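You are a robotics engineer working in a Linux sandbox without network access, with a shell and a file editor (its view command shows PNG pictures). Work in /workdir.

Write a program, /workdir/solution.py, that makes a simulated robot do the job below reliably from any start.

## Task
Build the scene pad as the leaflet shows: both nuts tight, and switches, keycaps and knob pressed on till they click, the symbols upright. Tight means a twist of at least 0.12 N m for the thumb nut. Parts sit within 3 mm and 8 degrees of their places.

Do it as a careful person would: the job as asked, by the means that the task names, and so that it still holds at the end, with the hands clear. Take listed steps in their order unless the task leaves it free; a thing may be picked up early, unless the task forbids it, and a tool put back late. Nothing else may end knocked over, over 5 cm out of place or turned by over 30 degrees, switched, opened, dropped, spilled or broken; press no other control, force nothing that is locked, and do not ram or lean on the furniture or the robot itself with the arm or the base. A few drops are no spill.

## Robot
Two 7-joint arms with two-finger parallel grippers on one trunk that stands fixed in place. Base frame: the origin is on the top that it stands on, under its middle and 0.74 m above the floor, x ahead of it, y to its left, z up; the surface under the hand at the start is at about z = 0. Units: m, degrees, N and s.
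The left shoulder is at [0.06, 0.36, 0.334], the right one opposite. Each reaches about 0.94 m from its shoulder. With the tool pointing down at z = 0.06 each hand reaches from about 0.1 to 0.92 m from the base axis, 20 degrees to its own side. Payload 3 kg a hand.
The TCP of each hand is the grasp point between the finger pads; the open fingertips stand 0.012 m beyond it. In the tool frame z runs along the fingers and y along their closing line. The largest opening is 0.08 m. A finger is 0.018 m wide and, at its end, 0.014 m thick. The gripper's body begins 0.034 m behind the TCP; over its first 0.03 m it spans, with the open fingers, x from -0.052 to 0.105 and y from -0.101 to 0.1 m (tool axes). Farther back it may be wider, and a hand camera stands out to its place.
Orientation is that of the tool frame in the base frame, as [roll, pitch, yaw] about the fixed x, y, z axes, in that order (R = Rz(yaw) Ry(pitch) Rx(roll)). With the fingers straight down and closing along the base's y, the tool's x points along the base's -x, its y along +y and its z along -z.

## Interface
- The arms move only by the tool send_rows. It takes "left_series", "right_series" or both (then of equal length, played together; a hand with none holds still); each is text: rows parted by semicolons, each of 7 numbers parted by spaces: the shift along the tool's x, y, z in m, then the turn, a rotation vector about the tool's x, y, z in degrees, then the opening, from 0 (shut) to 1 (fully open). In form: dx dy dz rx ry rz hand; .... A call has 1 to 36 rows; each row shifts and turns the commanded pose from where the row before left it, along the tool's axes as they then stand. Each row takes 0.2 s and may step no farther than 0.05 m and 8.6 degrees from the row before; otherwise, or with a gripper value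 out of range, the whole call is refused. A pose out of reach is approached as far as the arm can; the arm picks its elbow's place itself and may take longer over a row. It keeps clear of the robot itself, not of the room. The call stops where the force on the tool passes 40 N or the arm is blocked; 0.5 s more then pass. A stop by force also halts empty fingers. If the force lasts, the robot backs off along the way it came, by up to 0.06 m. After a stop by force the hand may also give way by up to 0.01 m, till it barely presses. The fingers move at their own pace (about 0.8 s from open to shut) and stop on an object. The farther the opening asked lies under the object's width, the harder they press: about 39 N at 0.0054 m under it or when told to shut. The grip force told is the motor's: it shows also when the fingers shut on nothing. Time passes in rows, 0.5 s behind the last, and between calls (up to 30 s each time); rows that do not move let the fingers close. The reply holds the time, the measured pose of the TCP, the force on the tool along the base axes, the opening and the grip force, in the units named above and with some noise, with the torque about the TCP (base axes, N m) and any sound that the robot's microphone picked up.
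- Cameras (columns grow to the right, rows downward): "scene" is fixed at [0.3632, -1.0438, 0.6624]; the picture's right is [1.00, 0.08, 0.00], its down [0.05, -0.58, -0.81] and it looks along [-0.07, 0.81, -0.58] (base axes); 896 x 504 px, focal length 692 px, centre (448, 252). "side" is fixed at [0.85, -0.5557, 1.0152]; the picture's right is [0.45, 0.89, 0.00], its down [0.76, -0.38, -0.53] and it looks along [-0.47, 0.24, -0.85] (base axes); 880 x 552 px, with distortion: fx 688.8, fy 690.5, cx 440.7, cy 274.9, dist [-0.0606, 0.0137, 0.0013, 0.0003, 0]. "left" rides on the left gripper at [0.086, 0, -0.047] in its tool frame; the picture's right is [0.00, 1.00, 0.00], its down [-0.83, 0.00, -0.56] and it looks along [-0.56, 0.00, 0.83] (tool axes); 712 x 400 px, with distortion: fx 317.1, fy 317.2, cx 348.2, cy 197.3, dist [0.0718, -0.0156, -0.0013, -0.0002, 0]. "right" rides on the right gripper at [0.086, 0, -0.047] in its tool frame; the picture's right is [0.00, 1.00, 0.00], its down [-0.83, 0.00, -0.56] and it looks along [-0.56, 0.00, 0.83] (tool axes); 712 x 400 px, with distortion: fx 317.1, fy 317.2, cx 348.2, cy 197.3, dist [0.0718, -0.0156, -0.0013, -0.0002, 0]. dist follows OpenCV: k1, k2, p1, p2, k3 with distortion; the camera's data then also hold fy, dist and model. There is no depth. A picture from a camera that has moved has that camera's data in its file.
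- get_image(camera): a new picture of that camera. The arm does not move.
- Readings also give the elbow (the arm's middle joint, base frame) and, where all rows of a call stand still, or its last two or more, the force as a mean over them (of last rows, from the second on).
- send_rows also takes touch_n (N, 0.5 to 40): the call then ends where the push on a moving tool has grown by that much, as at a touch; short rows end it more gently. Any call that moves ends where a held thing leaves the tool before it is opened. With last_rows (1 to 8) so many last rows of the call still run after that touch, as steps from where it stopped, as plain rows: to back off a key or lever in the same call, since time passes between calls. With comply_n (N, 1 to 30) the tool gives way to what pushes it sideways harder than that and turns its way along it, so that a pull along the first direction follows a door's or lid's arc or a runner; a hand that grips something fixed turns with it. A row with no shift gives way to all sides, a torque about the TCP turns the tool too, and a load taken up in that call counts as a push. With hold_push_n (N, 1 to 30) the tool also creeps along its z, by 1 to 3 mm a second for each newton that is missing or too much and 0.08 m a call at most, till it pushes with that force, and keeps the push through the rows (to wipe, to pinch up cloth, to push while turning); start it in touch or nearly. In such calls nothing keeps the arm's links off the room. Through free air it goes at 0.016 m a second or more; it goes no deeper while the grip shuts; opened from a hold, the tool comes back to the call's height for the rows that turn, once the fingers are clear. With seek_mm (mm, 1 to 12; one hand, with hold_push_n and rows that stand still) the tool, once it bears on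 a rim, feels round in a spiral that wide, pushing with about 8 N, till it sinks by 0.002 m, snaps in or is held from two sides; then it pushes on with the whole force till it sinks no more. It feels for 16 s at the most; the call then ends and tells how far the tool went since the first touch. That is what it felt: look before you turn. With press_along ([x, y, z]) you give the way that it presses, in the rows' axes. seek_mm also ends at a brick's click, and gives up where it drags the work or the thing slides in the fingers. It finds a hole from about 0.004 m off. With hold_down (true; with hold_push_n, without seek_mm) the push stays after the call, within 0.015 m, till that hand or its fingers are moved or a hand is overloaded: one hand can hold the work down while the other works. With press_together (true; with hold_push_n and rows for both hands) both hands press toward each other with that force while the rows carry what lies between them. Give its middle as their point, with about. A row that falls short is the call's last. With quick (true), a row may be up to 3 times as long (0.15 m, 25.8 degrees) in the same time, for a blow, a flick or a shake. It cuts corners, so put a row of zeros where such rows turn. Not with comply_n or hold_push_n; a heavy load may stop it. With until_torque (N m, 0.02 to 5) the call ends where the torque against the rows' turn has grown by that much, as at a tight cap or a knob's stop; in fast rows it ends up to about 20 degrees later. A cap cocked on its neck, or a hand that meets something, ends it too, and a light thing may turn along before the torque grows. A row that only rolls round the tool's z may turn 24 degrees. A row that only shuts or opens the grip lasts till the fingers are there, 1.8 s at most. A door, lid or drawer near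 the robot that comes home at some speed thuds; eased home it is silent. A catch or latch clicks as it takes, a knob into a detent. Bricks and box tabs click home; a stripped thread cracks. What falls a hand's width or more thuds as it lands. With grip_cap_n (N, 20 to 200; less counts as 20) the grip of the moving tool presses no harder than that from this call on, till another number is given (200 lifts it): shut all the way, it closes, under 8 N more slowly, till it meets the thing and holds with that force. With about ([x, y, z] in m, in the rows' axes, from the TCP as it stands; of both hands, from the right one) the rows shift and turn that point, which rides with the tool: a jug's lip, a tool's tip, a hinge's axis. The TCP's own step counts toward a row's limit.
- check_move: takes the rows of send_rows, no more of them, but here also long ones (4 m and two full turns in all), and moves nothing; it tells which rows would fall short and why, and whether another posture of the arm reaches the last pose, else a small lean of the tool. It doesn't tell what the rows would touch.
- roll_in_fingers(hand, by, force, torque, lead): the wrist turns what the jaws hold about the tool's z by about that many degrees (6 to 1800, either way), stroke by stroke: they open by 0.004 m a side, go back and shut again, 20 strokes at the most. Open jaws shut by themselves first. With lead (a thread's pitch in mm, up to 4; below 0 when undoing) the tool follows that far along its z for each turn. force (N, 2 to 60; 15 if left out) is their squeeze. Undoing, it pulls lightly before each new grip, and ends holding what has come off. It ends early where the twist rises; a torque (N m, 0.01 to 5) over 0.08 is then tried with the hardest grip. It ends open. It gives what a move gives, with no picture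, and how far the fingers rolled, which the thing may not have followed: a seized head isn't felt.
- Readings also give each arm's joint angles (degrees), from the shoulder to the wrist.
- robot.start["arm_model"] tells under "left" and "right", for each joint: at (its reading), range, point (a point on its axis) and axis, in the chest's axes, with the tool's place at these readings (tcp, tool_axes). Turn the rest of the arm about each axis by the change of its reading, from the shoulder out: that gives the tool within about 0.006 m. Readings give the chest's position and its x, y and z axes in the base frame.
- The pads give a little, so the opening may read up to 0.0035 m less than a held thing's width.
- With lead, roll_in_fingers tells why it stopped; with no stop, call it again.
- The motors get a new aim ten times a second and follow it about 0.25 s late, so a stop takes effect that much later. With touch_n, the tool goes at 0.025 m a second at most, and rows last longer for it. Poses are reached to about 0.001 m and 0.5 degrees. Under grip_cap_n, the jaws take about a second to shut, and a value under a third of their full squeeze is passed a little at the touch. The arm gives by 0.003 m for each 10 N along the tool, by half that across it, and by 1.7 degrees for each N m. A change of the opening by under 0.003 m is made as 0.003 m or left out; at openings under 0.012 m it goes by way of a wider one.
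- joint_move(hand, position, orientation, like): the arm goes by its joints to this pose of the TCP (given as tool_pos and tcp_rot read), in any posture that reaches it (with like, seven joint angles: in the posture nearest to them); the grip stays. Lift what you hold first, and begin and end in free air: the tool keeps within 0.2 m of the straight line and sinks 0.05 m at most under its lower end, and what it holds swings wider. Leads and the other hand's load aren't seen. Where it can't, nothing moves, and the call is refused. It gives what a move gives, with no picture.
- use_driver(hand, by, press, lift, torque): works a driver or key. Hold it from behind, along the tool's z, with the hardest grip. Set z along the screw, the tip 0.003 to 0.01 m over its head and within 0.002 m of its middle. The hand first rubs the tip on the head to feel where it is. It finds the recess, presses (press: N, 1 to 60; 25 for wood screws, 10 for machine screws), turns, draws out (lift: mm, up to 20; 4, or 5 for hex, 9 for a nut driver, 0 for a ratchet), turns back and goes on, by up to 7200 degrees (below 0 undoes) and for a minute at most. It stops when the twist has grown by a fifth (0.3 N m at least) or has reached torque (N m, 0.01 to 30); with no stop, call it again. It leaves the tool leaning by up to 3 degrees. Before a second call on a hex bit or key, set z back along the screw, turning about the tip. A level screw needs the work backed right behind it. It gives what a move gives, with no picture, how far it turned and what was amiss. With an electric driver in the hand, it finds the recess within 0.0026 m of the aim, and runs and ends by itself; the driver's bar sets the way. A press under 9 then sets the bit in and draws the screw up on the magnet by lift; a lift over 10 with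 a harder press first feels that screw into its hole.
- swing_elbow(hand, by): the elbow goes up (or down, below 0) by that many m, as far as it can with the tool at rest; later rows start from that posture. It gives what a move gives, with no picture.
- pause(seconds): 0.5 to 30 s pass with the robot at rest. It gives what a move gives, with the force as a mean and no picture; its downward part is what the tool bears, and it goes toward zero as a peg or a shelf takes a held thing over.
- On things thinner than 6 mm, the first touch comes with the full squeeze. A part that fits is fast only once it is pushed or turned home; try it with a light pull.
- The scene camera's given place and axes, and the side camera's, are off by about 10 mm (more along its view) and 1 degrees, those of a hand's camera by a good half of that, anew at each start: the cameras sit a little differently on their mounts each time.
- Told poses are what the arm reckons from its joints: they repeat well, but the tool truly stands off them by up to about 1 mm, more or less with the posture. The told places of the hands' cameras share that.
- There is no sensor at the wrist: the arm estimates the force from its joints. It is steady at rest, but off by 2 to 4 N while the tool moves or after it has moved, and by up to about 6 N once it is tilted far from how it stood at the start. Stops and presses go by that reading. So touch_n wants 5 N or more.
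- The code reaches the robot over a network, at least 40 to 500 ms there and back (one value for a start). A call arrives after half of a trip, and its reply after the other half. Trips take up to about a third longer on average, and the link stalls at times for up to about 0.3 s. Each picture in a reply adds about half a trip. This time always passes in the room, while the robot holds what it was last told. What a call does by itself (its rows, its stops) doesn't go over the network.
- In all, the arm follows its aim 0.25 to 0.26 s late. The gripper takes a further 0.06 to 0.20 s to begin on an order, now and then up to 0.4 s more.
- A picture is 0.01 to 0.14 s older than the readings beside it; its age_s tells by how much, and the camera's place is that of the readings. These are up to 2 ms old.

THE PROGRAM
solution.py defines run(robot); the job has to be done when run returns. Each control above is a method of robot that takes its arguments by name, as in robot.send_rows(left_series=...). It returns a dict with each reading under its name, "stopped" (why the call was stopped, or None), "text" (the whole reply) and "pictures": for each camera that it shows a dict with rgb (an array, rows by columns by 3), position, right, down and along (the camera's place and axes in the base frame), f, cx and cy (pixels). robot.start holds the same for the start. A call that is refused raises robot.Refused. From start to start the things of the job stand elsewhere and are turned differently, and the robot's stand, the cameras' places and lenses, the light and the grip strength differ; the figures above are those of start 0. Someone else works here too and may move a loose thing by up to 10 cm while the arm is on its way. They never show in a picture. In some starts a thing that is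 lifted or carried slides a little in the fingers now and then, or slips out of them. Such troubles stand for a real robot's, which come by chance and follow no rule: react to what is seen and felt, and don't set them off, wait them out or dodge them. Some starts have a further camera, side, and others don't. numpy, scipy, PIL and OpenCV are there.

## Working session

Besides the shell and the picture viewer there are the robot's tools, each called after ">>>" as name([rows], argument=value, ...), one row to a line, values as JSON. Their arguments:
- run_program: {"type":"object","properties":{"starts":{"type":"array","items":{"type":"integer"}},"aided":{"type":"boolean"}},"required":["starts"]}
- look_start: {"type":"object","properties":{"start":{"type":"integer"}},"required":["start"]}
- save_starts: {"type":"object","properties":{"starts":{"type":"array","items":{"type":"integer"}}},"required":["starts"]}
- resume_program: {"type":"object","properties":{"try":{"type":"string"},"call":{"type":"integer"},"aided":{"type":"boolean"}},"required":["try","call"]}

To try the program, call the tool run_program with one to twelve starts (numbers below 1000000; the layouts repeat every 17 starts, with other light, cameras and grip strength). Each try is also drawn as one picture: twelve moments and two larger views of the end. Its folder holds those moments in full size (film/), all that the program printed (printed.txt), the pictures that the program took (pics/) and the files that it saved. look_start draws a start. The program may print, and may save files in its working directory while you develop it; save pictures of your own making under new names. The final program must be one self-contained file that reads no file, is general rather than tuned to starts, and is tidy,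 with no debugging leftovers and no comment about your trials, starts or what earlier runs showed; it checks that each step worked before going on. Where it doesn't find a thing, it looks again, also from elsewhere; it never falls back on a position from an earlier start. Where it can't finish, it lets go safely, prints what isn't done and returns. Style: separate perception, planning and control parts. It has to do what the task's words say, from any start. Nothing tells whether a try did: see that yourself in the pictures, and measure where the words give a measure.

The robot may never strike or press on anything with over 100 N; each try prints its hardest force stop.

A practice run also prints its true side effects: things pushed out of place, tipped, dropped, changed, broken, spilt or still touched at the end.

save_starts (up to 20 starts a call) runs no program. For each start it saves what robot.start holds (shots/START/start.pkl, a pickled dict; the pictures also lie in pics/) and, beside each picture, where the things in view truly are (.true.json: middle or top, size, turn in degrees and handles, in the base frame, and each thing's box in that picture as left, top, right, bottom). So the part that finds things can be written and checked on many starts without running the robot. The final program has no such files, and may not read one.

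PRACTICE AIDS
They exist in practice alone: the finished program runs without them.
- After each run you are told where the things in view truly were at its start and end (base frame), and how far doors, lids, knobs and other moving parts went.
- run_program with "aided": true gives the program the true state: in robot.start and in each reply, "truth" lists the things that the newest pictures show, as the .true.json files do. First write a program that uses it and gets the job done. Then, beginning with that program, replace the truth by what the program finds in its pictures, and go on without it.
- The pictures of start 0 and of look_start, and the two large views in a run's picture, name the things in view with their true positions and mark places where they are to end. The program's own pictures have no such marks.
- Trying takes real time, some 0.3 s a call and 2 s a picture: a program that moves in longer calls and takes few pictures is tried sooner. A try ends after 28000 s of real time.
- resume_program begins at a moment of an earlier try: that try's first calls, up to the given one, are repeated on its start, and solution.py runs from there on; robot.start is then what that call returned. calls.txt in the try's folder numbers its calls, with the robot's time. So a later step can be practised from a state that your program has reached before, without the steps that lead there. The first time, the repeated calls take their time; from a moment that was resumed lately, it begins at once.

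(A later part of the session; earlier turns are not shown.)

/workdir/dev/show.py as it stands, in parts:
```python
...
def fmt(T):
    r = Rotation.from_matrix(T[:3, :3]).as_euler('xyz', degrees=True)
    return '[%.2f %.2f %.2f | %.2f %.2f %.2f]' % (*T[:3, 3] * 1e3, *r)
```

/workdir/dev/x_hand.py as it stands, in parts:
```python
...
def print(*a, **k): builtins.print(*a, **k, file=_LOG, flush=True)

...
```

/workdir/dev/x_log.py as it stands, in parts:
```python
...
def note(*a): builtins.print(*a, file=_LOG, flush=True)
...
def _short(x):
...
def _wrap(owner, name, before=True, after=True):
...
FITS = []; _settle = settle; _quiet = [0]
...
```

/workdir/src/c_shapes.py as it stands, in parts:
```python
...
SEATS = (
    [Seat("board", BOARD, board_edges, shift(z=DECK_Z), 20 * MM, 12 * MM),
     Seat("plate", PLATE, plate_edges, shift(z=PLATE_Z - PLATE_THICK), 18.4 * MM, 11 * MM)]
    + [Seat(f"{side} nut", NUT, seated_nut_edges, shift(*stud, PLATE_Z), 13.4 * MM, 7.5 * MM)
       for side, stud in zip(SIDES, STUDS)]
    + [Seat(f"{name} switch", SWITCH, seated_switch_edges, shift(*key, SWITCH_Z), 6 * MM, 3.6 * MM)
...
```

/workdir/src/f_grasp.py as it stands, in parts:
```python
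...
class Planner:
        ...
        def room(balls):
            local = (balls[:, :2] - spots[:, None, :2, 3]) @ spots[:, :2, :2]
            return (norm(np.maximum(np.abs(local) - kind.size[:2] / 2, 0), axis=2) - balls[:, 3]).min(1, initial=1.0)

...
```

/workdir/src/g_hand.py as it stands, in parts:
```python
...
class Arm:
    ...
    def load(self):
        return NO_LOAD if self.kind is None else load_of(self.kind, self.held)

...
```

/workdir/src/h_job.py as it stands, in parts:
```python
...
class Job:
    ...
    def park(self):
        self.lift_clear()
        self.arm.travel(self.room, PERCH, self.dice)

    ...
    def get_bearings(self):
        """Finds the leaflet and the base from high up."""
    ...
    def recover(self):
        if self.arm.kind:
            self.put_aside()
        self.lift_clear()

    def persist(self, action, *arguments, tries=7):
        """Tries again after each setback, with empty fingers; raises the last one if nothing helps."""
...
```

```bash
cd /workdir; sed -n 1,260p src/h_job.py
```

```text
# ======================================================================================================
# The job
# ======================================================================================================

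THREAD_PITCH = 0.8 * MM
ROW_MARGIN = 5.5 * MM                                       # how far the fingers can open between the rows of keys
NUDGES = 0.5 * MM * np.array([(0, 0), (1, 0), (-1, 0), (0, 1), (0, -1), (2, 0), (-2, 0), (1, 1), (-1, -1), (1, -1), (-1, 1),
                              (3, 0), (-3, 0), (2, 1), (-2, -1), (2, -1), (-2, 1)])


class Job:
    def __init__(self, robot):
        self.link = Link(robot)
        self.room = Room([Arm(self.link, side) for side in SIDES])
        self.arm = self.room.arms[0]                        # the one at work; the other waits on its perch
        self.calibrated = []
        self.dice = np.random.default_rng(0)
        self.bench = self.planner = None
        self.setbacks = 0

    @property
    def arms(self):
        """The arms that can be used, the one at work first; only that one while it holds something."""
        return [self.arm] if self.arm.kind else sorted(self.calibrated, key=lambda arm: arm is not self.arm)

    # ---- getting about -------------------------------------------------------------------------------

    def lift_clear(self):
        clear = hovering(self.arm.kind, self.arm.aim)
        if clear[2, 3] > self.arm.aim[2, 3] + 5 * MM:
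            self.arm.move(clear, 0.015)

    def park(self):
        self.lift_clear()
        self.arm.travel(self.room, PERCH, self.dice)

    def go(self, arm, q):
        if arm is not self.arm:
            self.park()
            self.arm = arm
        self.lift_clear()
        arm.travel(self.room, q, self.dice)

    def go_over(self, arm, kind, tool):
        self.room.clutter = None
        q, _ = self.room.posture(arm, hovering(kind, tool), tool, arm.load)
        if q is None:
            raise NoWay(f"the place of the {kind.name} is out of reach")
        self.go(arm, q)

    # ---- looking -------------------------------------------------------------------------------------

    def picture(self, arm):
        """A view with the held part, the robot and the leaflet marked as hiding the rest."""
        view = arm.look()
        if arm.kind:
            self.watch_hold(view)
            view.hide(box_corners(view.tool @ arm.held, arm.kind.size, MM))
        view.hide_balls(self.room.in_the_way(arm, arm.q), 2 * MM)
        if self.bench:
            view.hide(leaflet_corners(self.bench.leaflet), 8)
        return view

    def look(self):
        view = self.picture(self.arm)
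        self.bench.note(view)
        return view

    def look_at(self, point, distance):
        outlook = self.planner.outlook(self.arms, point, distance)
        try:
            if outlook:
                self.go(*outlook)
                return self.look()
        except NoWay:
            return None

    def get_bearings(self):
        """Finds the leaflet and the base from high up."""
        for arm in self.room.arms:
            arm.rise(0.06)
        views = []
        for roll in (0, 50, -50, 0):
            for arm in sorted(self.room.arms, key=lambda arm: -arm.pose[0, 3]):
                arm.travel(self.room, PERCH + roll * np.eye(7)[6], self.dice)
            views += [self.picture(arm) for arm in self.room.arms]
            leaflet, base = find_leaflet_and_base(views)
            if leaflet is not None and base is not None:
                break
        else:
            raise Setback("the base or the leaflet wasn't found")
        for arm in self.room.arms:
            arm.travel(self.room, PERCH, self.dice)
        self.room.furnish(leaflet, base[:3, 1])
        self.bench = Bench(leaflet, base)
        self.planner = Planner(self.room, self.bench)
        for view in views:
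            self.bench.note_sheets(view.without(leaflet_corners(leaflet)))

    def calibrate(self, arm):
        """Learns from the bare base how the camera sits on the hand."""
        views, mounts = [], []
        for q in self.planner.calibration_postures(arm):
            self.go(arm, q)
            views.append(self.picture(arm))
            mounts.append(place_of(inv(arm.told_pose) @ views[-1].told))
            if len(views) == 1 and not self.bench.track_pad(views, wide=True):
                raise Setback("the base wasn't seen again")
        found = camera_fix_and_base(views, level(*place_of(self.bench.pad)[:2], 0, yaw_of(self.bench.pad)))
        if found is None:
            raise Setback(f"the views of the {arm.side} camera don't agree")
        arm.camera_fix, self.bench.pad = found
        arm.mount, arm.reading_fix = frame(np.mean(mounts[:4], 0), MOUNT[:3, :3]), np.eye(4)
        with suppress(NoWay):
            self.feel_deck(arm)
        for view in views:
            view.fix = arm.camera_fix
            self.bench.note(view)
        self.calibrated.append(arm)

    def feel_deck(self, arm):
        """Touches the base, and so learns how high over the fingertips the camera is."""
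        touching = self.planner.easiest(arm, [self.bench.pad @ level(0, 0, DECK_Z, yaw) @ TIPS_TO_TOOL for yaw in (0, 180)])
        self.go_over(arm, NUT, touching)
        arm.grip(0)
        arm.move(raised(touching, 8 * MM), 0.02)
        if arm.touch(touching[2, 3] - 6 * MM):
            arm.table_z = tips_of(arm.pose)[2] - DECK_Z
            view = self.picture(arm)
            base = settle(base_edges, [view], self.bench.pad, (3 * MM, 3 * MM, 3 * MM, 0.2, 0.2, 1), (12, 8, 5, 3, 2, 1.5))
            error = (inv(base.pose) @ view.tool @ shift(z=FINGERTIP))[2, 3] - DECK_Z
            if base.support > 0.5 and abs(error) < 2.5 * MM:
                arm.camera_fix = inv(MOUNT) @ shift(z=-error) @ MOUNT @ arm.camera_fix
        self.lift_clear()
        arm.grip(0.04)

    def examine(self, kind, lead):
        """The pose of the part that was seen at the lead, from a close look, or None."""
        view = self.look_at(place_of(lead), 0.24 if kind.name in SHEET_COLOURS else 0.16)
        leads = [pose for pose in self.bench.leads(kind, unlikely=True) if apart(pose, lead) < 0.03]
        if view:
            sighting = discover(kind, view.before_robot(), min(leads, key=partial(apart, lead), default=lead))
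            if sighting.support > kind.sure:
                return sighting.pose

    def find(self, kind):
        """The pose of a loose part of this kind; searches the table outward from the pad if none is known."""
        for _ in range(2):
            doubted = []
            while True:
                leads = [lead for lead in self.bench.leads(kind, unlikely=not len(self.bench.unseen))
                         if all(apart(lead, other) > 0.015 for other in doubted)]
                if leads:
                    part = self.examine(kind, leads[0])
                    if part is not None:
                        return part
                    doubted.append(leads[0])
                elif len(self.bench.unseen):
                    self.look_at(self.bench.next_to_search(), 0.32)
                else:
                    break
            self.bench.search_anew()
        raise Setback(f"no {kind.name} was found")

    def see_again(self, kind, part):
        sighting = locate(kind, self.look().before_robot(), part)
        if sighting.support < 0.85 * kind.sure:
            raise Setback(f"the {kind.name} isn't where it was")
        return sighting.pose

    def watch_hold(self, view):
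        """Measures the held part in the fingers, where it may have slid down."""
        arm, kind, held = self.arm, self.arm.kind, view.tool @ self.arm.held
        sheet = kind.name in SHEET_COLOURS
        sighting = recognise(kind, view, held, (2 * MM, 2 * MM, MM, 2, 2, 2) if sheet else (MM, MM, 0.2 * MM, 0.2, 0.2, 1))
        if sighting.support < kind.sure + 0.13:
            spreads = (2 * MM, 2 * MM, 2 * MM, 4, 4, 4) if sheet else (0.4 * MM, 0.4 * MM, MM, 2, 2, 2)
            slid = best(recognise(kind, view, raised(held, -depth * MM), spreads) for depth in range(-4, 14))
            if slid.support > sighting.support + (0 if sheet else 0.15):
                sighting = slid
        arm.held_well = sighting.support > 0.85 * kind.sure
        if arm.held_well:
            arm.held = inv(view.tool) @ sighting.pose

    def watch_pad(self, earlier=()):
        """Measures the held part and the pad in a new view, which is returned."""
        view = self.picture(self.arm)
        if not self.arm.held_well:
            raise Setback(f"the {self.arm.kind.name} doesn't sit well in the fingers")
        if not self.bench.track_pad([*earlier, view]) and not self.bench.track_pad([view], wide=True):
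            self.find_pad()
            raise Setback("the pad wasn't where it had been")
        return view

    def find_pad(self):
        for distance in (0.22, 0.36):
            view = self.look_at(place_of(self.bench.pad), distance)
            if view and (self.bench.track_pad([view]) or self.bench.track_pad([view], wide=True)):
                return
        raise Setback("the pad wasn't found")

    def left_in_seat(self, seat):
        """The pose of a small part that an earlier try has left standing in the seat, or None."""
        view = self.look_at(place_of(self.bench.pad @ seat.pose), 0.15)
        if view and self.bench.track_pad([view]):
            sighting = best(settle(shape, [view], raised(self.bench.pad @ seat.pose, height), (MM, MM, 2 * MM, 3, 3, 4))
                            for shape in (seat.edges, seat.kind.marks) for height in np.arange(0, seat.entry + 2 * MM, 2 * MM))
            if sighting.support > seat.kind.sure + 0.1:
                return sighting.pose

    # ---- taking and putting down ---------------------------------------------------------------------

    def take(self, kind, part, plan):
        arm, sheet = plan.arm, kind.name in SHEET_COLOURS
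        self.go_over(arm, kind, part @ plan.grip)
        arm.grip(opening_for(kind))
        part = self.see_again(kind, part)
        tool = part @ plan.grip
        near = backed(tool, max(0.026 if kind is BOARD else 0.018, 0.06 - (plan.grip @ MOUNT)[2, 3]))
        if not arm.can_reach(near, raised(tool, 2 * MM), tool):
            raise NoWay(f"the {arm.side} hand can't get at the {kind.name} this way")
        arm.move(near, 0.02)
        part = self.see_again(kind, part)
        tool = part @ plan.grip
        landing = raised(tool, 3 * MM)
        arm.move(backed(landing, 0.015), 0.02)
        arm.steer(backed(landing, 0.013), 0.8 * MM)
        if tilt_of(tool) > 5:
            arm.touch(landing[2, 3], backed)
        over_table = lowest_point(plan.grip)
        arm.touch(tool[2, 3] - (0 if sheet else over_table + 4 * MM))
        error = arm.pose[2, 3] - tool[2, 3] + (0 if sheet else over_table)
        if error > 3 * MM:
            raise NoWay(f"the fingers met something at the {kind.name}")
        if not sheet:                                       # the table that was felt gives the part's true height
            part = raised(part, error)
            arm.table_z = part[2, 3]
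            arm.rise(over_table + 0.3 * MM)
        self.close_on(kind, part)
        self.bench.taken(kind, part)
        arm.move(backed(raised(arm.aim, 5 * MM), 7 * MM), 4 * MM)
        self.lift_clear()
        self.picture(arm)

    def close_on(self, kind, part):
        arm, opening = self.arm, self.arm.opening
        arm.grip(0)
        if not -5 * MM < arm.gap - kind.width < 0.4 * kind.size[0]:
            arm.grip(opening)
            raise NoWay(f"the fingers missed the {kind.name}")
        arm.kind, arm.held, arm.held_gap = kind, inv(arm.pose) @ part, arm.gap
        if kind.name not in SHEET_COLOURS:
            arm.held[1, 3] = 0.0

    def retake(self, seat, part):
        """Takes hold of a part that stands in its seat, which also sets it straight."""
        plan = self.planner.at_seat(self.arms, seat)
        part = self.bench.pad @ level(*apply(inv(self.bench.pad), place_of(part)))
```

```bash
cd /workdir; sed -n 260,500p src/h_job.py
```

```text
        part = self.bench.pad @ level(*apply(inv(self.bench.pad), place_of(part)))
        self.go_over(plan.arm, seat.kind, part @ plan.grip)
        self.arm.grip(seat.kind.width + ROW_MARGIN)
        self.arm.steer(raised(part @ plan.grip, 0.014), 0.5 * MM)
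        self.arm.touch((part @ plan.grip)[2, 3])
        self.close_on(seat.kind, part)

    def release(self, kind, margin):
        self.arm.kind = None
        self.arm.grip(kind.width + margin)

    def set_down(self, goal):
        """Puts the held part on the table."""
        arm, kind = self.arm, self.arm.kind
        tool = goal @ inv(arm.held)
        self.go_over(arm, kind, tool)
        self.look()
        if not fingers_clear(tool, opening_for(kind), self.bench.clutter()):
            raise Setback("the free spot is taken")
        tool = goal @ inv(arm.held)
        arm.move(raised(tool, 0.025), 0.02)
        borne = arm.touch(tool[2, 3] - 5 * MM)
        part = arm.pose @ arm.held
        if not borne or part[2, 3] > goal[2, 3] + (0.016 if kind.name in SHEET_COLOURS else 0.008):
            self.bench.laid_down(KNOB, part)                # the part that is most easily overlooked
            raise Setback("the spot isn't bare table")
        self.release(kind, 0.012)
        self.bench.laid_down(kind, part)
        self.lift_clear()

    def put_aside(self):
        arm = self.arm
        self.lift_clear()
        plans = self.planner.aside(arm.kind, [Plan(0, arm, inv(arm.held), None)])
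        if not plans:
            raise Setback(f"there is no room to put the {arm.kind.name} down")
        self.set_down(plans[0].goal)

    # ---- fitting -------------------------------------------------------------------------------------

    def insert(self, seat, goal):
        """Lowers the held part into its seat as far as it goes lightly."""
        arm, sheet = self.arm, seat.kind.name in SHEET_COLOURS

        def over_seat(height):
            return raised(self.bench.pad @ goal @ inv(arm.held), height)

        self.go_over(arm, seat.kind, over_seat(0))
        if sheet:                                           # step aside, since the sheet hides the pad
            arm.move(frame(-0.08 * self.bench.pad[:3, 1] * np.sign(self.bench.pad[:3, 1] @ arm.aim[:3, 0] + 0.5)) @ arm.aim, 0.02)
        overview = self.watch_pad()
        arm.move(hovering(seat.kind, over_seat(0)), 0.02)
        arm.move(over_seat(seat.entry + 0.015), 0.02)
        arm.move(over_seat(seat.entry + 3 * MM), 4 * MM)
        drift = np.zeros(3)
        for nudge in NUDGES:
            for _ in range(2):
                self.watch_pad([overview] if sheet else [])
                target, before = frame(-drift) @ over_seat(seat.entry + 3 * MM) @ shift(*nudge), arm.aim
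                arm.steer(target, lever=0.1 if sheet else 0.01)
                if norm(place_of(arm.aim) - place_of(before)) < 1.5 * MM:
                    break
            start = arm.pose
            arm.touch(start[2, 3] - self.over_home(seat) - MM)
            if self.over_home(seat) < seat.entered:
                return
            drift = np.clip(tips_of(arm.pose) - tips_of(start), -0.5 * MM, 0.5 * MM) * [1, 1, 0]
            arm.rise(start[2, 3] - arm.pose[2, 3], 4 * MM)
        raise Setback(f"the {seat.label} didn't go in")

    def over_home(self, seat):
        """How far the held part is over its place."""
        return (self.arm.pose @ self.arm.held)[2, 3] - self.arm.table_z - seat.pose[2, 3]

    def screw_tight(self, seat):
        """Turns the held nut down its stud till it has resisted twice, and then a little more."""
        arm, height, stops = self.arm, self.over_home(seat), 0
        home = place_of(raised(arm.pose @ arm.held, -height))

        def line_up():                                      # the hand drifts from stroke to stroke
            arm.move(raised(level(*home, yaw_of(arm.pose @ DOWN)) @ NUT.grips[0] @ TIPS_TO_TOOL, max(height, 0.0)), 2 * MM)

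        if arm.held[2, 3] - FINGERTIP - NUT.grips[0][2, 3] > 1.5 * MM:
            self.release(NUT, ROW_MARGIN)
            line_up()
        arm.kind = None
        while stops < 2:
            turned, reason = arm.screw(450, THREAD_PITCH, 0.2)
            height -= THREAD_PITCH * turned / 360
            if reason and "twist" not in reason or height < -3.5 * MM:
                raise Setback(f"the {seat.label} doesn't get tight")
            stops += bool(reason)
            line_up()
        if height > 2.5 * MM:
            arm.screw(-720, -THREAD_PITCH, 0.3)
            raise Setback(f"the {seat.label} jammed on its way down")
        arm.screw(90, THREAD_PITCH, 0.3)

    def press_top(self, seat, height):
        """Presses with the shut fingers on a part that stands that far over its place."""
        arm = self.arm
        top = self.bench.pad @ seat.pose
        top[2, 3] = arm.table_z + seat.pose[2, 3] + height + seat.kind.size[2]
        top = top @ turn("z", round(yaw_of(inv(top) @ arm.pose @ DOWN) / 180) * 180) @ TIPS_TO_TOOL
        arm.rise(top[2, 3] + 0.01 - arm.pose[2, 3], 5 * MM)
        arm.grip(0)
        arm.steer(raised(top, 0.007), 0.5 * MM)
        arm.touch(top[2, 3] - height - 2 * MM)
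        arm.press(37, 0.012)

    def fasten(self, seat, clicks):
        """Makes the part, which the fingers hold in its seat, fast; the fingers let go of it in any case."""
        arm, kind, height = self.arm, seat.kind, self.over_home(seat)
        try:
            if kind.name in SHEET_COLOURS:
                arm.press(9, 0.02)
                if self.over_home(seat) > 2.2 * MM:
                    raise Setback(f"the {seat.label} doesn't lie flat")
            elif kind is NUT:
                self.screw_tight(seat)
            elif kind is not SWITCH and self.link.clicks == clicks:
                arm.press(24, height + MM)
        finally:
            self.release(kind, 0.012 if kind.name in SHEET_COLOURS else ROW_MARGIN)
        if kind.name not in SHEET_COLOURS and kind is not NUT:
            if self.link.clicks == clicks:
                self.press_top(seat, height)
            if self.link.clicks == clicks:
                raise Setback(f"the {seat.label} didn't click")

    def try_to_take(self, kind, part, plan):
        """Tells whether the part was taken; a way that doesn't work isn't planned again."""
        try:
            self.take(kind, part, plan)
        except NoWay as setback:
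            if self.arm.kind:
                raise
            print(f"Trying another way, as {setback}.")
            self.planner.failed.append((plan.arm, part @ plan.grip))
        return self.arm.kind is not None

    def move_aside(self, kind, part, plans):
        if self.try_to_take(kind, part, plans[0]):
            self.set_down(plans[0].goal)

    def make_room(self, part):
        """Moves the nearest loose part that can be taken away from this one."""
        for kind, lead in self.bench.neighbours(part):
            neighbour = self.examine(kind, lead)
            plans = [] if neighbour is None else self.planner.out_of_corner(self.arms, kind, neighbour)
            if plans:
                return self.move_aside(kind, neighbour, plans)
        self.planner.failed.clear()
        raise Setback("a part lies out of reach")

    def fetch(self, seat):
        """Takes a part for the seat, by way of a free spot if it lies awkwardly. Returns its goal in the pad."""
        kind = seat.kind
        for attempt in range(16):
            part = self.find(kind)
            direct = self.planner.to_seat(self.arms, part, seat)
            cost = direct[0].cost if direct else np.inf
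            detours = self.planner.out_of_corner(self.arms, kind, part) if cost > EASY + 20 * attempt else []
            if detours and detours[0].cost < cost - 15:
                self.move_aside(kind, part, detours)
            elif direct:
                fair = [plan for plan in direct if plan.cost < cost + 40]
                plan = fair[self.setbacks % len(fair)]
                if self.try_to_take(kind, part, plan):
                    return plan.goal
            else:
                self.make_room(part)
        raise Setback(f"the {kind.name} couldn't be taken")

    def mount(self, seat):
        kind = seat.kind
        part = self.left_in_seat(seat) if self.setbacks and kind.name not in SHEET_COLOURS else None
        if part is None:
            goal = self.fetch(seat)
        else:
            self.retake(seat, part)
            goal = seat.pose
        clicks = self.link.clicks
        if part is None or kind is not NUT or self.over_home(seat) > seat.entered:
            self.insert(seat, goal)
        self.fasten(seat, clicks)
        self.bench.mounted.append(seat)

    # ---- the whole -----------------------------------------------------------------------------------

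    def recover(self):
        if self.arm.kind:
            self.put_aside()
        self.lift_clear()

    def persist(self, action, *arguments, tries=7):
        """Tries again after each setback, with empty fingers; raises the last one if nothing helps."""
        for self.setbacks in range(tries):
            try:
                if self.setbacks:
                    self.recover()
                return action(*arguments)
            except Setback as setback:
                print(f"Setback: {setback}.")
                if isinstance(setback, Dropped):
                    self.bench.dropped(setback.kind, setback.place)
                if self.setbacks == tries - 1:
                    raise

    def build(self):
        self.get_bearings()
        for arm in self.room.arms:
            with suppress(Setback):
                self.persist(self.calibrate, arm, tries=3)
        if not self.calibrated:
            raise Setback("no camera could be calibrated")
        for seat in SEATS:
            self.persist(self.mount, seat)

    def finish(self):
        """Puts down what is still held, takes the hands away and tells what isn't done."""
        if self.bench:
            with suppress(Setback):
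                self.persist(self.recover, tries=3)
            with suppress(Setback):
                self.persist(self.park, tries=3)
        missing = [seat.label for seat in SEATS if not self.bench or seat not in self.bench.mounted]
        print(f"Not done: {', '.join(missing)}." if missing else "The scene pad is built.")


def run(robot):
    job = Job(robot)
    try:
        job.build()
    except Setback as setback:
        print(f"Giving up: {setback}.")
    job.finish()
```

```bash
cd /workdir; cat build.py dev/x_log.py dev/q1.py dev/q2.py dev/q3.py dev/lib.py dev/show.py dev/ed.py dev/cl.sh dev/sl.sh dev/v.py dev/vm.py
```

```text
import glob, sys
files = sorted(glob.glob('/workdir/src/*.py')) + ['/workdir/dev/' + a for a in sys.argv[1:]]
text = ''.join(open(f).read() for f in files)
compile(text, 'solution.py', 'exec')
open('/workdir/solution.py', 'w').write(text)
print(len(text.splitlines()), 'lines')

import pickle, builtins, time
np.set_printoptions(precision=3, suppress=True, linewidth=170)
_LOG = open('log.txt', 'w'); PICS = []
def note(*a): builtins.print(*a, file=_LOG, flush=True)
_call = Link.call
Link.count = 0
def _logged(self, name, **k):
    t = self.readings['time_s']
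    try: r = _call(self, name, **k)
    except NoWay as e:
        note('   REFUSED', name, str(e)[:100], np.round(k.get('like', []))); raise
    Link.count += 1
    if name == 'get_image':
        self.last = r; return r
    side = k.get('hand') or ('left' if 'left_series' in k else 'right')
    lines = [l for l in r['text'].split('\n') if not l.startswith(('left_', 'right_', 'time_s', 'chest', 'head', 'stops so', 'right joints allow', 'left joints allow'))]
    opts = {a: b for a, b in k.items() if a not in ('hand', 'position', 'orientation', 'like', 'left_series', 'right_series')}
    what = 'joint' if name == 'joint_move' else '%d rows' % (k[side + '_series'].count(';') + 1) if name == 'send_rows' else name
    extra = ' dq %s' % np.round(np.array(r[side + '_joint angles']) - k['like']).astype(int).tolist() if 'like' in k else ''
    note('   #%d %.1f %s %s %s' % (Link.count, r['time_s'], side[0], what, opts or ''), np.round(np.array(r[side + '_tool_pos']) * 1e3, 1).tolist(), r[side + '_tcp_rot'], 'q', np.round(r[side + '_joint angles']).astype(int).tolist(), extra, 'F', r[side + '_force'], 'Mz %.2f gap %.1f' % (r[side + '_moment'][2], r[side + '_finger_gap'] * 1e3), ' / '.join(l[:230] for l in lines).replace("; the commanded pose now lies on the row's line, as far along as the tool got", ''))
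    return r
Link.call = _logged
def _can(self, *poses):
    steps = [untwist(inv(a) @ b) for a, b in zip((self.aim, *poses), poses)]
    text = self.link.robot.check_move(**self.rows(steps))['text']; Link.count += 1
    note('   #%d check' % Link.count, text[:260].replace('\n', ' ')); return 'fall short' not in text
Arm.can_reach = _can
_look = Arm.look
def _looked(self):
    v = _look(self); r = self.link.last
    pic = dict(r['pictures'][self.side]); pic['rgb'] = cv2.imencode('.png', pic['rgb'])[1]
    PICS.append(dict(n=Link.count, side=self.side, pic=pic, fix=self.camera_fix, gap=self.gap, readings={k: x for k, x in self.link.readings.items() if k not in ('pictures', 'text', 'truth')}, truth=r.get('truth')))
    v.number = len(PICS) - 1
    note('   #%d picture %d' % (Link.count, v.number))
    return v
Arm.look = _looked

_depth = [0]
def _short(x):
    if isinstance(x, np.ndarray) and x.shape == (4, 4): return fmt(x)
    if isinstance(x, Sighting): return '%s %.2f/%d' % (fmt(x.pose), x.support, x.count)
    if isinstance(x, Kind): return x.name
    if isinstance(x, Seat): return x.label
    if isinstance(x, Arm): return x.side
    if isinstance(x, Plan): return 'Plan(%.0f %s %s)' % (x.cost, x.arm.side[0], fmt(x.grip))
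    if isinstance(x, View): return 'view%d' % getattr(x, 'number', -1)
    if isinstance(x, (list, tuple)): return '(' + ', '.join(_short(y) for y in x[:3]) + (' ..%d' % len(x) if len(x) > 3 else '') + ')'
    if isinstance(x, float): return '%.4f' % x
    if callable(x): return getattr(x, '__name__', None) or x.func.__name__ + ' ' + ' '.join(a for a in x.args if isinstance(a, str))
    return str(x)[:60].replace('\n', '')
def _wrap(owner, name, before=True, after=True):
    f = getattr(owner, name)
    def g(self, *a, **k):
        if before: note('>', name, _short(a), k or '')
        t = time.process_time()
        try: r = f(self, *a, **k)
        except Setback as e:
            if before and not hasattr(e, 'told'): e.told = 1; note('! SETBACK in', name, e)
            raise
        if after and (r is not None or not before): note('<', name, _short(r), '%.1fs' % (time.process_time() - t))
        return r
    setattr(owner, name, g)
for _n in 'get_bearings calibrate feel_deck examine find take set_down put_aside insert screw_tight press_top fasten retake left_in_seat find_pad mount recover turn_over inspect'.split():
    if hasattr(Job, _n): _wrap(Job, _n)
for _n in 'to_seat aside out_of_corner outlook'.split(): _wrap(Planner, _n, False)
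for _n in 'touch press screw'.split(): _wrap(Arm, _n, False)
_wrap(Bench, 'next_to_search', False)
FITS = []; _settle = settle; _quiet = [0]
def settle(shape, views, guess, *a, **k):
    s = _settle(shape, views, guess, *a, **k)
    if not _quiet[0]:
        import sys
        who = sys._getframe(1).f_code.co_name
        FITS.append(dict(who=who, shape=_short(shape), views=[getattr(v, 'number', -1) for v in views], guess=guess, pose=s.pose, support=s.support))
        note('  fit', who, _short(shape), [getattr(v, 'number', -1) for v in views], _short(s), 'moved', fmt(inv(guess) @ s.pose), *(['in hand', fmt(inv(views[0].tool) @ s.pose)] if 'hold' in who else []))
    return s
_discover = discover
def discover(kind, view, rough):
    _quiet[0] = 1; s = _discover(kind, view, rough); _quiet[0] = 0
    FITS.append(dict(who='discover', shape=kind.name + '_edges', views=[view.number], guess=rough, pose=s.pose, support=s.support))
    note('  discover', kind.name, view.number, _short(s), 'from', fmt(rough)); return s
_cfb = camera_fix_and_base
def camera_fix_and_base(views, guess):
    r = _cfb(views, guess); note('  camera', _short(r)); return r
_run = run
def save():
    for k in range(0, len(PICS), 60): pickle.dump(PICS[k:k + 60], open('log%02d.pkl' % (k // 60), 'wb'))
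    pickle.dump(FITS, open('fits.pkl', 'wb'))
def run(robot):
    try: _run(robot)
    except Exception:
        import traceback; note(traceback.format_exc()); builtins.print(traceback.format_exc()[-600:])
    finally: save()
_insert = Job.insert
def _inserted(self, seat, goal):
    _insert(self, seat, goal)
    arm = self.arm; view = self.picture(arm); pad = self.bench.pad
    self.bench.track_pad([view])
    note('  ENTERED', seat.label, arm.side, view.number, 'over %.2f' % (self.over_home(seat) * 1e3), 'table %.2f' % (arm.table_z * 1e3), 'seat-held in tool', np.round(1e3 * (place_of(inv(view.tool) @ self.bench.pad @ goal) - place_of(arm.held)), 2), 'pad z %.2f' % (self.bench.pad[2, 3] * 1e3))
    self.bench.pad = pad
Job.insert = _inserted

def _build(self):
    self.get_bearings()
    for arm in self.room.arms:
        self.persist(self.calibrate, arm, tries=3)
    for seat in SEATS:
        if seat.label in ('board','plate','record switch','minus switch','record cap','minus cap','knob'):
            try: self.persist(self.mount, seat, tries=3)
            except Setback:
                if seat.label in ('board','plate'): raise
Job.build = _build

for _n in 'try_to_take move_aside make_room'.split(): _wrap(Job, _n)
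def _build(self):
    self.get_bearings()
    for arm in self.room.arms:
        self.persist(self.calibrate, arm, tries=3)
    way = -np.sign(self.bench.leaflet[1, 3])
    def hard(p): return min(norm(p[:2] - (0.06, 0.36)), norm(p[:2] - (0.06, -0.36)), norm(p[:2]) + 0.05)
    for p in ((0.2, 0.36), (0.1, 0.22), (0.1, 0.5), (0.2, -0.36), (0.1, -0.22), (0.1, -0.5), (0.1, 0.05), (0.1, -0.05)):
        if len(self.bench.unseen) and norm(self.bench.unseen[:, :2] - p, axis=1).min() < 0.05:
            self.look_at(np.r_[p, 0], 0.3)
    todo = sorted([b for b in self.bench.blobs if hard(b.place) < 0.145], key=lambda b: hard(b.place))
    note('TODO', [(b.name, np.round(b.place * 1e3)) for b in todo])
    for b in todo[:2]:
        for attempt in range(9):
            try:
                self.recover()
                for name in [b.name] + LOOK_ALIKES.get(b.name, []) + ['switch']:
                    kind = SMALL_KINDS[name]; part = self.examine(kind, frame(b.place))
                    if part is not None: break
                if part is None: print('gone', b.name, np.round(b.place[:2] * 1e3), attempt); break
                plans = self.planner.out_of_corner(self.arms, kind, part)
                if not plans:
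                    print('NO PLAN', b.name, np.round(b.place[:2] * 1e3)); self.make_room(part); continue
                g = plans[0].grip
                print(kind.name, np.round(place_of(part)[:2] * 1e3), 'r %.0f' % (1e3 * hard(place_of(part))), plans[0].arm.side, 'tilt %.0f' % np.degrees(np.arcsin(g[2, 0])), 'skew %.0f' % wrap(yaw_of(g), 90), 'off %.1f' % (1e3 * norm(tips_of(g)[:2])))
                if self.try_to_take(kind, part, plans[0]):
                    self.set_down(plans[0].goal)
                    again = self.examine(kind, plans[0].goal)
                    print('  moved', None if again is None else np.round(untwist(inv(plans[0].goal) @ again)[[0, 1, 5]] * [1e3, 1e3, 1], 1)); break
            except Setback as e: print('Setback', e)
Job.build = _build
def _finish(self):
    with suppress(Setback): self.recover(); self.park()
Job.finish = _finish

for _n in 'try_to_take move_aside make_room'.split(): _wrap(Job, _n)
def _build(self):
    self.get_bearings()
    for arm in self.room.arms:
        with suppress(Setback): self.persist(self.calibrate, arm, tries=3)
    for seat in SEATS:
        if seat.label.endswith('cap') and not any(s.label == seat.label[:-3] + 'switch' for s in self.bench.mounted): continue
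        try: self.persist(self.mount, seat, tries=3)
        except Setback:
            print('FAILED', seat.label)
            if seat.label in ('board', 'plate'): raise
            with suppress(Setback): self.recover()
Job.build = _build
"""exec's the source modules into one namespace for offline work"""
import glob, pickle, sys, time
for _f in sorted(glob.glob('/workdir/src/*.py')) + ['/workdir/dev/show.py']:
    exec(compile(open(_f).read(), _f, 'exec'))
np.set_printoptions(precision=3, suppress=True, linewidth=170)
def raw(run): return [l for f in sorted(glob.glob(f'/workdir/runs/{run}/log*.pkl')) for l in pickle.load(open(f, 'rb'))]
def load(run, only=None):
    out = []
    for k, l in enumerate(raw(run)):
        if only is not None and k not in only:
            out.append(None); continue
        pic = dict(l['pic'])
        if pic['rgb'].ndim < 3: pic['rgb'] = cv2.imdecode(pic['rgb'], 1)
        v = View(pic, l['fix']); v.tool = v.told @ inv(MOUNT); v.info = l; v.side = l.get('side') or l.get('hand')
        for finger in finger_corners(l['gap']): v.hide(apply(v.tool, finger))
        if 'readings' in l:
            class A: pass
            v.arms = []
            for s in SIDES:
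                a = A(); a.side = s; a.chain = Chain(s, RANGES); a.q = np.array(l['readings'][s + '_joint angles']); v.arms.append(a)
        out.append(v)
    return out
RANGES = [[-164, 164], [-99, 99], [-164, 164], [6, 174], [-164, 164], [-33, 179], [-209, 119]]


def overlay(v, pose, shape, scale=4, pad=15, box=None):
    T = inv(v.camera) @ pose
    e = moved(T, shape(place_of(inv(T))))
    shown, uv, n = in_picture(v, e)
    h, w = v.rgb.shape[:2]
    if not len(uv): return v.rgb.astype(np.uint8)
    a = np.clip(uv.min(0) - pad, 0, [w - 2, h - 2]).astype(int); b = np.clip(uv.max(0) + pad, 2, [w, h]).astype(int)
    if box: a, b = np.array(box[:2]), np.array(box[2:])
    im = cv2.resize(v.rgb[a[1]:b[1], a[0]:b[0]], None, fx=scale, fy=scale, interpolation=cv2.INTER_CUBIC).clip(0, 255).astype(np.uint8)
    off, g = trace(v, uv, n, e.hue[shown], 1.5)
    for p, o, s in zip((uv - a + 0.5) * scale - 0.5, off, g):
        cv2.circle(im, tuple(np.round(p).astype(int)), 1, (0, 255, 255) if s > FAINT and abs(o) < 0.6 else (255, 0, 255), -1)
    return im


def contact_sheet(ims, name, cols=4):
    h = max(i.shape[0] for i in ims); w = max(i.shape[1] for i in ims)
    W = np.zeros((h * ((len(ims) + cols - 1) // cols), w * cols, 3), np.uint8)
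    for j, i in enumerate(ims): W[j // cols * h:j // cols * h + i.shape[0], j % cols * w:j % cols * w + i.shape[1]] = i
    cv2.imwrite(name, W[..., ::-1])


def rectified(v, T, x0, x1, y0, y1, res, step):
    X, Y = np.meshgrid(np.arange(x0, x1, res), np.arange(y1, y0, -res))
    im = v.sample(v.project(apply(T, np.stack([X, Y, 0 * X], -1)))).astype(np.uint8)
    if step:
        o = im.copy()
        for x in np.arange(np.ceil(x0 / step) * step, x1, step):
            u = int(round((x - x0) / res)); cv2.line(o, (u, 0), (u, im.shape[0]), (0, 255, 255), 1); cv2.putText(im, '%d' % round(x * 1e3), (u + 1, 10), 0, 0.33, (255, 255, 0))
        for y in np.arange(np.ceil(y0 / step) * step, y1, step):
            u = int(round((y1 - y) / res)); cv2.line(o, (0, u), (im.shape[1], u), (0, 255, 255), 1); cv2.putText(im, '%d' % round(y * 1e3), (1, u - 1), 0, 0.33, (255, 255, 0))
        im = cv2.addWeighted(im, 0.75, o, 0.25, 0)
    return im


def fmt(T):
    r = Rotation.from_matrix(T[:3, :3]).as_euler('xyz', degrees=True)
    return '[%.2f %.2f %.2f | %.2f %.2f %.2f]' % (*T[:3, 3] * 1e3, *r)
def sub(p,*pairs):
    p='/workdir/src/'+p; s=open(p).read()
    for a,b in zip(pairs[::2],pairs[1::2]):
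        assert s.count(a)==1,(p,a,s.count(a)); s=s.replace(a,b)
    open(p,'w').write(s)
def between(p,a,b,new):
    p='/workdir/src/'+p; s=open(p).read(); assert s.count(a)==1,(p,a,s.count(a)); i=s.index(a); j=s.index(b,i+1) if b else len(s)
    open(p,'w').write(s[:i]+new+s[j:])
#!/bin/bash
# cl.sh RUN : the log with shortened lines
grep -v "picture [0-9]*$" /workdir/runs/$1/log.txt | sed -E 's/ dq \[[^]]*\]//; s/stopped in row/STOP/; s/ \((left|right) hand\): the force on the tool changed by as much as was asked//; s/ -?0\.00 -?0\.00 / /g; s/\{.grip_cap_n.: 40\}/grip/; s/, / /g; s/  +/ /g' | cut -c1-${2:-200}
#!/bin/bash
# sl.sh RUN [width]: the log without joint angles and plain orientations
bash /workdir/dev/cl.sh $1 400 | sed -E 's/ q \[[^]]*\]//; s/ Mz -?[0-9.]+//; s/\{.touch_n.: ([0-9.]+)\}/touch\1/; s/ \((left|right) hand\): the force on the tool passed its limit/ LIMIT/; s/\(the readings are.*//; s/ moved \[[^]]*\] in hand/ in hand/' | cut -c1-${2:-170}
exec(open('/workdir/dev/lib.py').read())
V=load(sys.argv[1]); ims=[]
for n in map(int,sys.argv[2:]):
    im=V[n].rgb.astype(np.uint8).copy(); cv2.putText(im,str(n),(5,20),0,0.7,(255,255,0),2); ims.append(im)
    T=V[n].info.get('truth')
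contact_sheet(ims,'/workdir/tmp/v.png',2)
exec(open('/workdir/dev/lib.py').read())
# vm.py RUN n.. : close-ups of the lower middle of pictures (the held part)
V=load(sys.argv[1]); ims=[]
for n in map(int,sys.argv[2:]):
    im=cv2.resize(V[n].rgb[200:400,218:478],None,fx=2,fy=2,interpolation=cv2.INTER_CUBIC).clip(0,255).astype(np.uint8).copy(); cv2.putText(im,str(n),(5,20),0,0.7,(255,255,0),2); ims.append(im)
contact_sheet(ims,'/workdir/tmp/v.png',3)
```

```bash
cd /workdir; grep -m3 "roll_in_fingers" runs/041_start17/log.txt | cut -c1-700; grep -m2 "roll_in_fingers" runs/041_start17/calls.txt | cut -c1-400; python - <<'E'
import pickle,glob
for f in sorted(glob.glob('/workdir/runs/04*/log*.pkl')):
    L=pickle.load(open(f,'rb')); ks=set()
    for l in L: ks|=set(l['readings'])
    print(f,len(L),[k for k in ks if not k.startswith(('left','right'))])
E
```

```text
   #165 309.0 l roll_in_fingers {'by': 600, 'lead': 0.8, 'torque': 0.2, 'force': 40} [258.6, -137.0, 41.5] [179.9, 0.2, -104.6] q [20, 41, 44, 125, -52, 35, -181]  F [0.1, -0.3, 0.3] Mz 0.15 gap 26.5 fingers rolled: 600.0 / strokes: 4
   #166 358.4 l roll_in_fingers {'by': 600, 'lead': 0.8, 'torque': 0.2, 'force': 40} [258.0, -134.6, 40.0] [-179.8, 0.0, 14.8] q [33, 35, 32, 127, -39, 29, -70]  F [0.9, 0.2, 0.8] Mz 0.11 gap 26.5 fingers rolled: 600.0 / strokes: 5
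   #167 398.6 l roll_in_fingers {'by': 600, 'lead': 0.8, 'torque': 0.2, 'force': 40} [258.5, -131.7, 39.0] [-179.7, 0.2, -46.0] q [21, 40, 43, 126, -52, 34, -123]  F [1.6, -0.7, 0.2] Mz -0.14 gap 27.5 fingers rolled: 600.0 / strokes: 5
165 309.0 s roll_in_fingers
166 358.4 s roll_in_fingers
/workdir/runs/040_start10/log.pkl 37 ['chest axes', 'stopped in row 3 (right hand)', 'head pan, tilt', 'time_s', 'stopped in row 3 (left hand)', 'chest position', 'stopped']
/workdir/runs/040_start14/log.pkl 28 ['chest axes', 'stopped in row 2 (right hand)', 'head pan, tilt', 'time_s', 'stopped in row 3 (left hand)', 'chest position', 'stopped']
/workdir/runs/040_start6/log.pkl 32 ['chest axes', 'stopped in row 2 (right hand)', 'time_s', 'stopped in row 3 (left hand)', 'chest position', 'stopped']
/workdir/runs/040_start9/log.pkl 36 ['chest axes', 'stopped in row 3 (right hand)', 'head pan, tilt', 'time_s', 'stopped in row 3 (left hand)', 'chest position', 'stopped']
/workdir/runs/041_start18/log.pkl 21 ['chest axes', 'stopped in row 3 (right hand)', 'stopped in row 2 (left hand)', 'time_s', 'chest position', 'stopped']
/workdir/runs/041_start23/log.pkl 30 ['chest axes', 'stopped in row 3 (right hand)', 'head pan, tilt', 'time_s', 'stopped in row 3 (left hand)', 'chest position', 'stopped']
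/workdir/runs/041_start25/log.pkl 26 ['chest axes', 'time_s', 'stopped in row 3 (left hand)', 'chest position', 'stopped']
/workdir/runs/041_start26/log.pkl 19 ['chest axes', 'stopped in row 3 (right hand)', 'head pan, tilt', 'time_s', 'stopped in row 3 (left hand)', 'chest position', 'stopped']
```

```bash
cd /workdir; cat > dev/q4.py <<'E'

for _n in 'try_to_take move_aside make_room'.split(): _wrap(Job, _n)
_star = star
def star(view, guess, reach):
    _quiet[0] += 1; s = _star(view, guess, reach); _quiet[0] -= 1
    if not _quiet[0]:
        FITS.append(dict(who='star', shape='knob_edges', views=[getattr(view, 'number', -1)], guess=guess, pose=s.pose, support=s.support))
        note('  star', getattr(view, 'number', -1), _short(s), 'in hand', fmt(inv(view.tool) @ s.pose))
    return s
def _build(self):
    self.get_bearings()
    for arm in self.room.arms:
        with suppress(Setback): self.persist(self.calibrate, arm, tries=3)
    for seat in SEATS:
        if seat.label not in ('board', 'plate', 'left nut', 'pause switch', 'pause cap', 'knob'): continue
        try: self.persist(self.mount, seat, tries=2 + (seat.label in ('board', 'plate')))
        except Setback:
            print('FAILED', seat.label)
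            if seat.label in ('board', 'plate'): raise
            with suppress(Setback): self.recover()
Job.build = _build
def _finish(self):
    with suppress(Setback): self.recover(); self.park()
Job.finish = _finish
E
python build.py show.py x_log.py q4.py
```

```text
2263 lines
```

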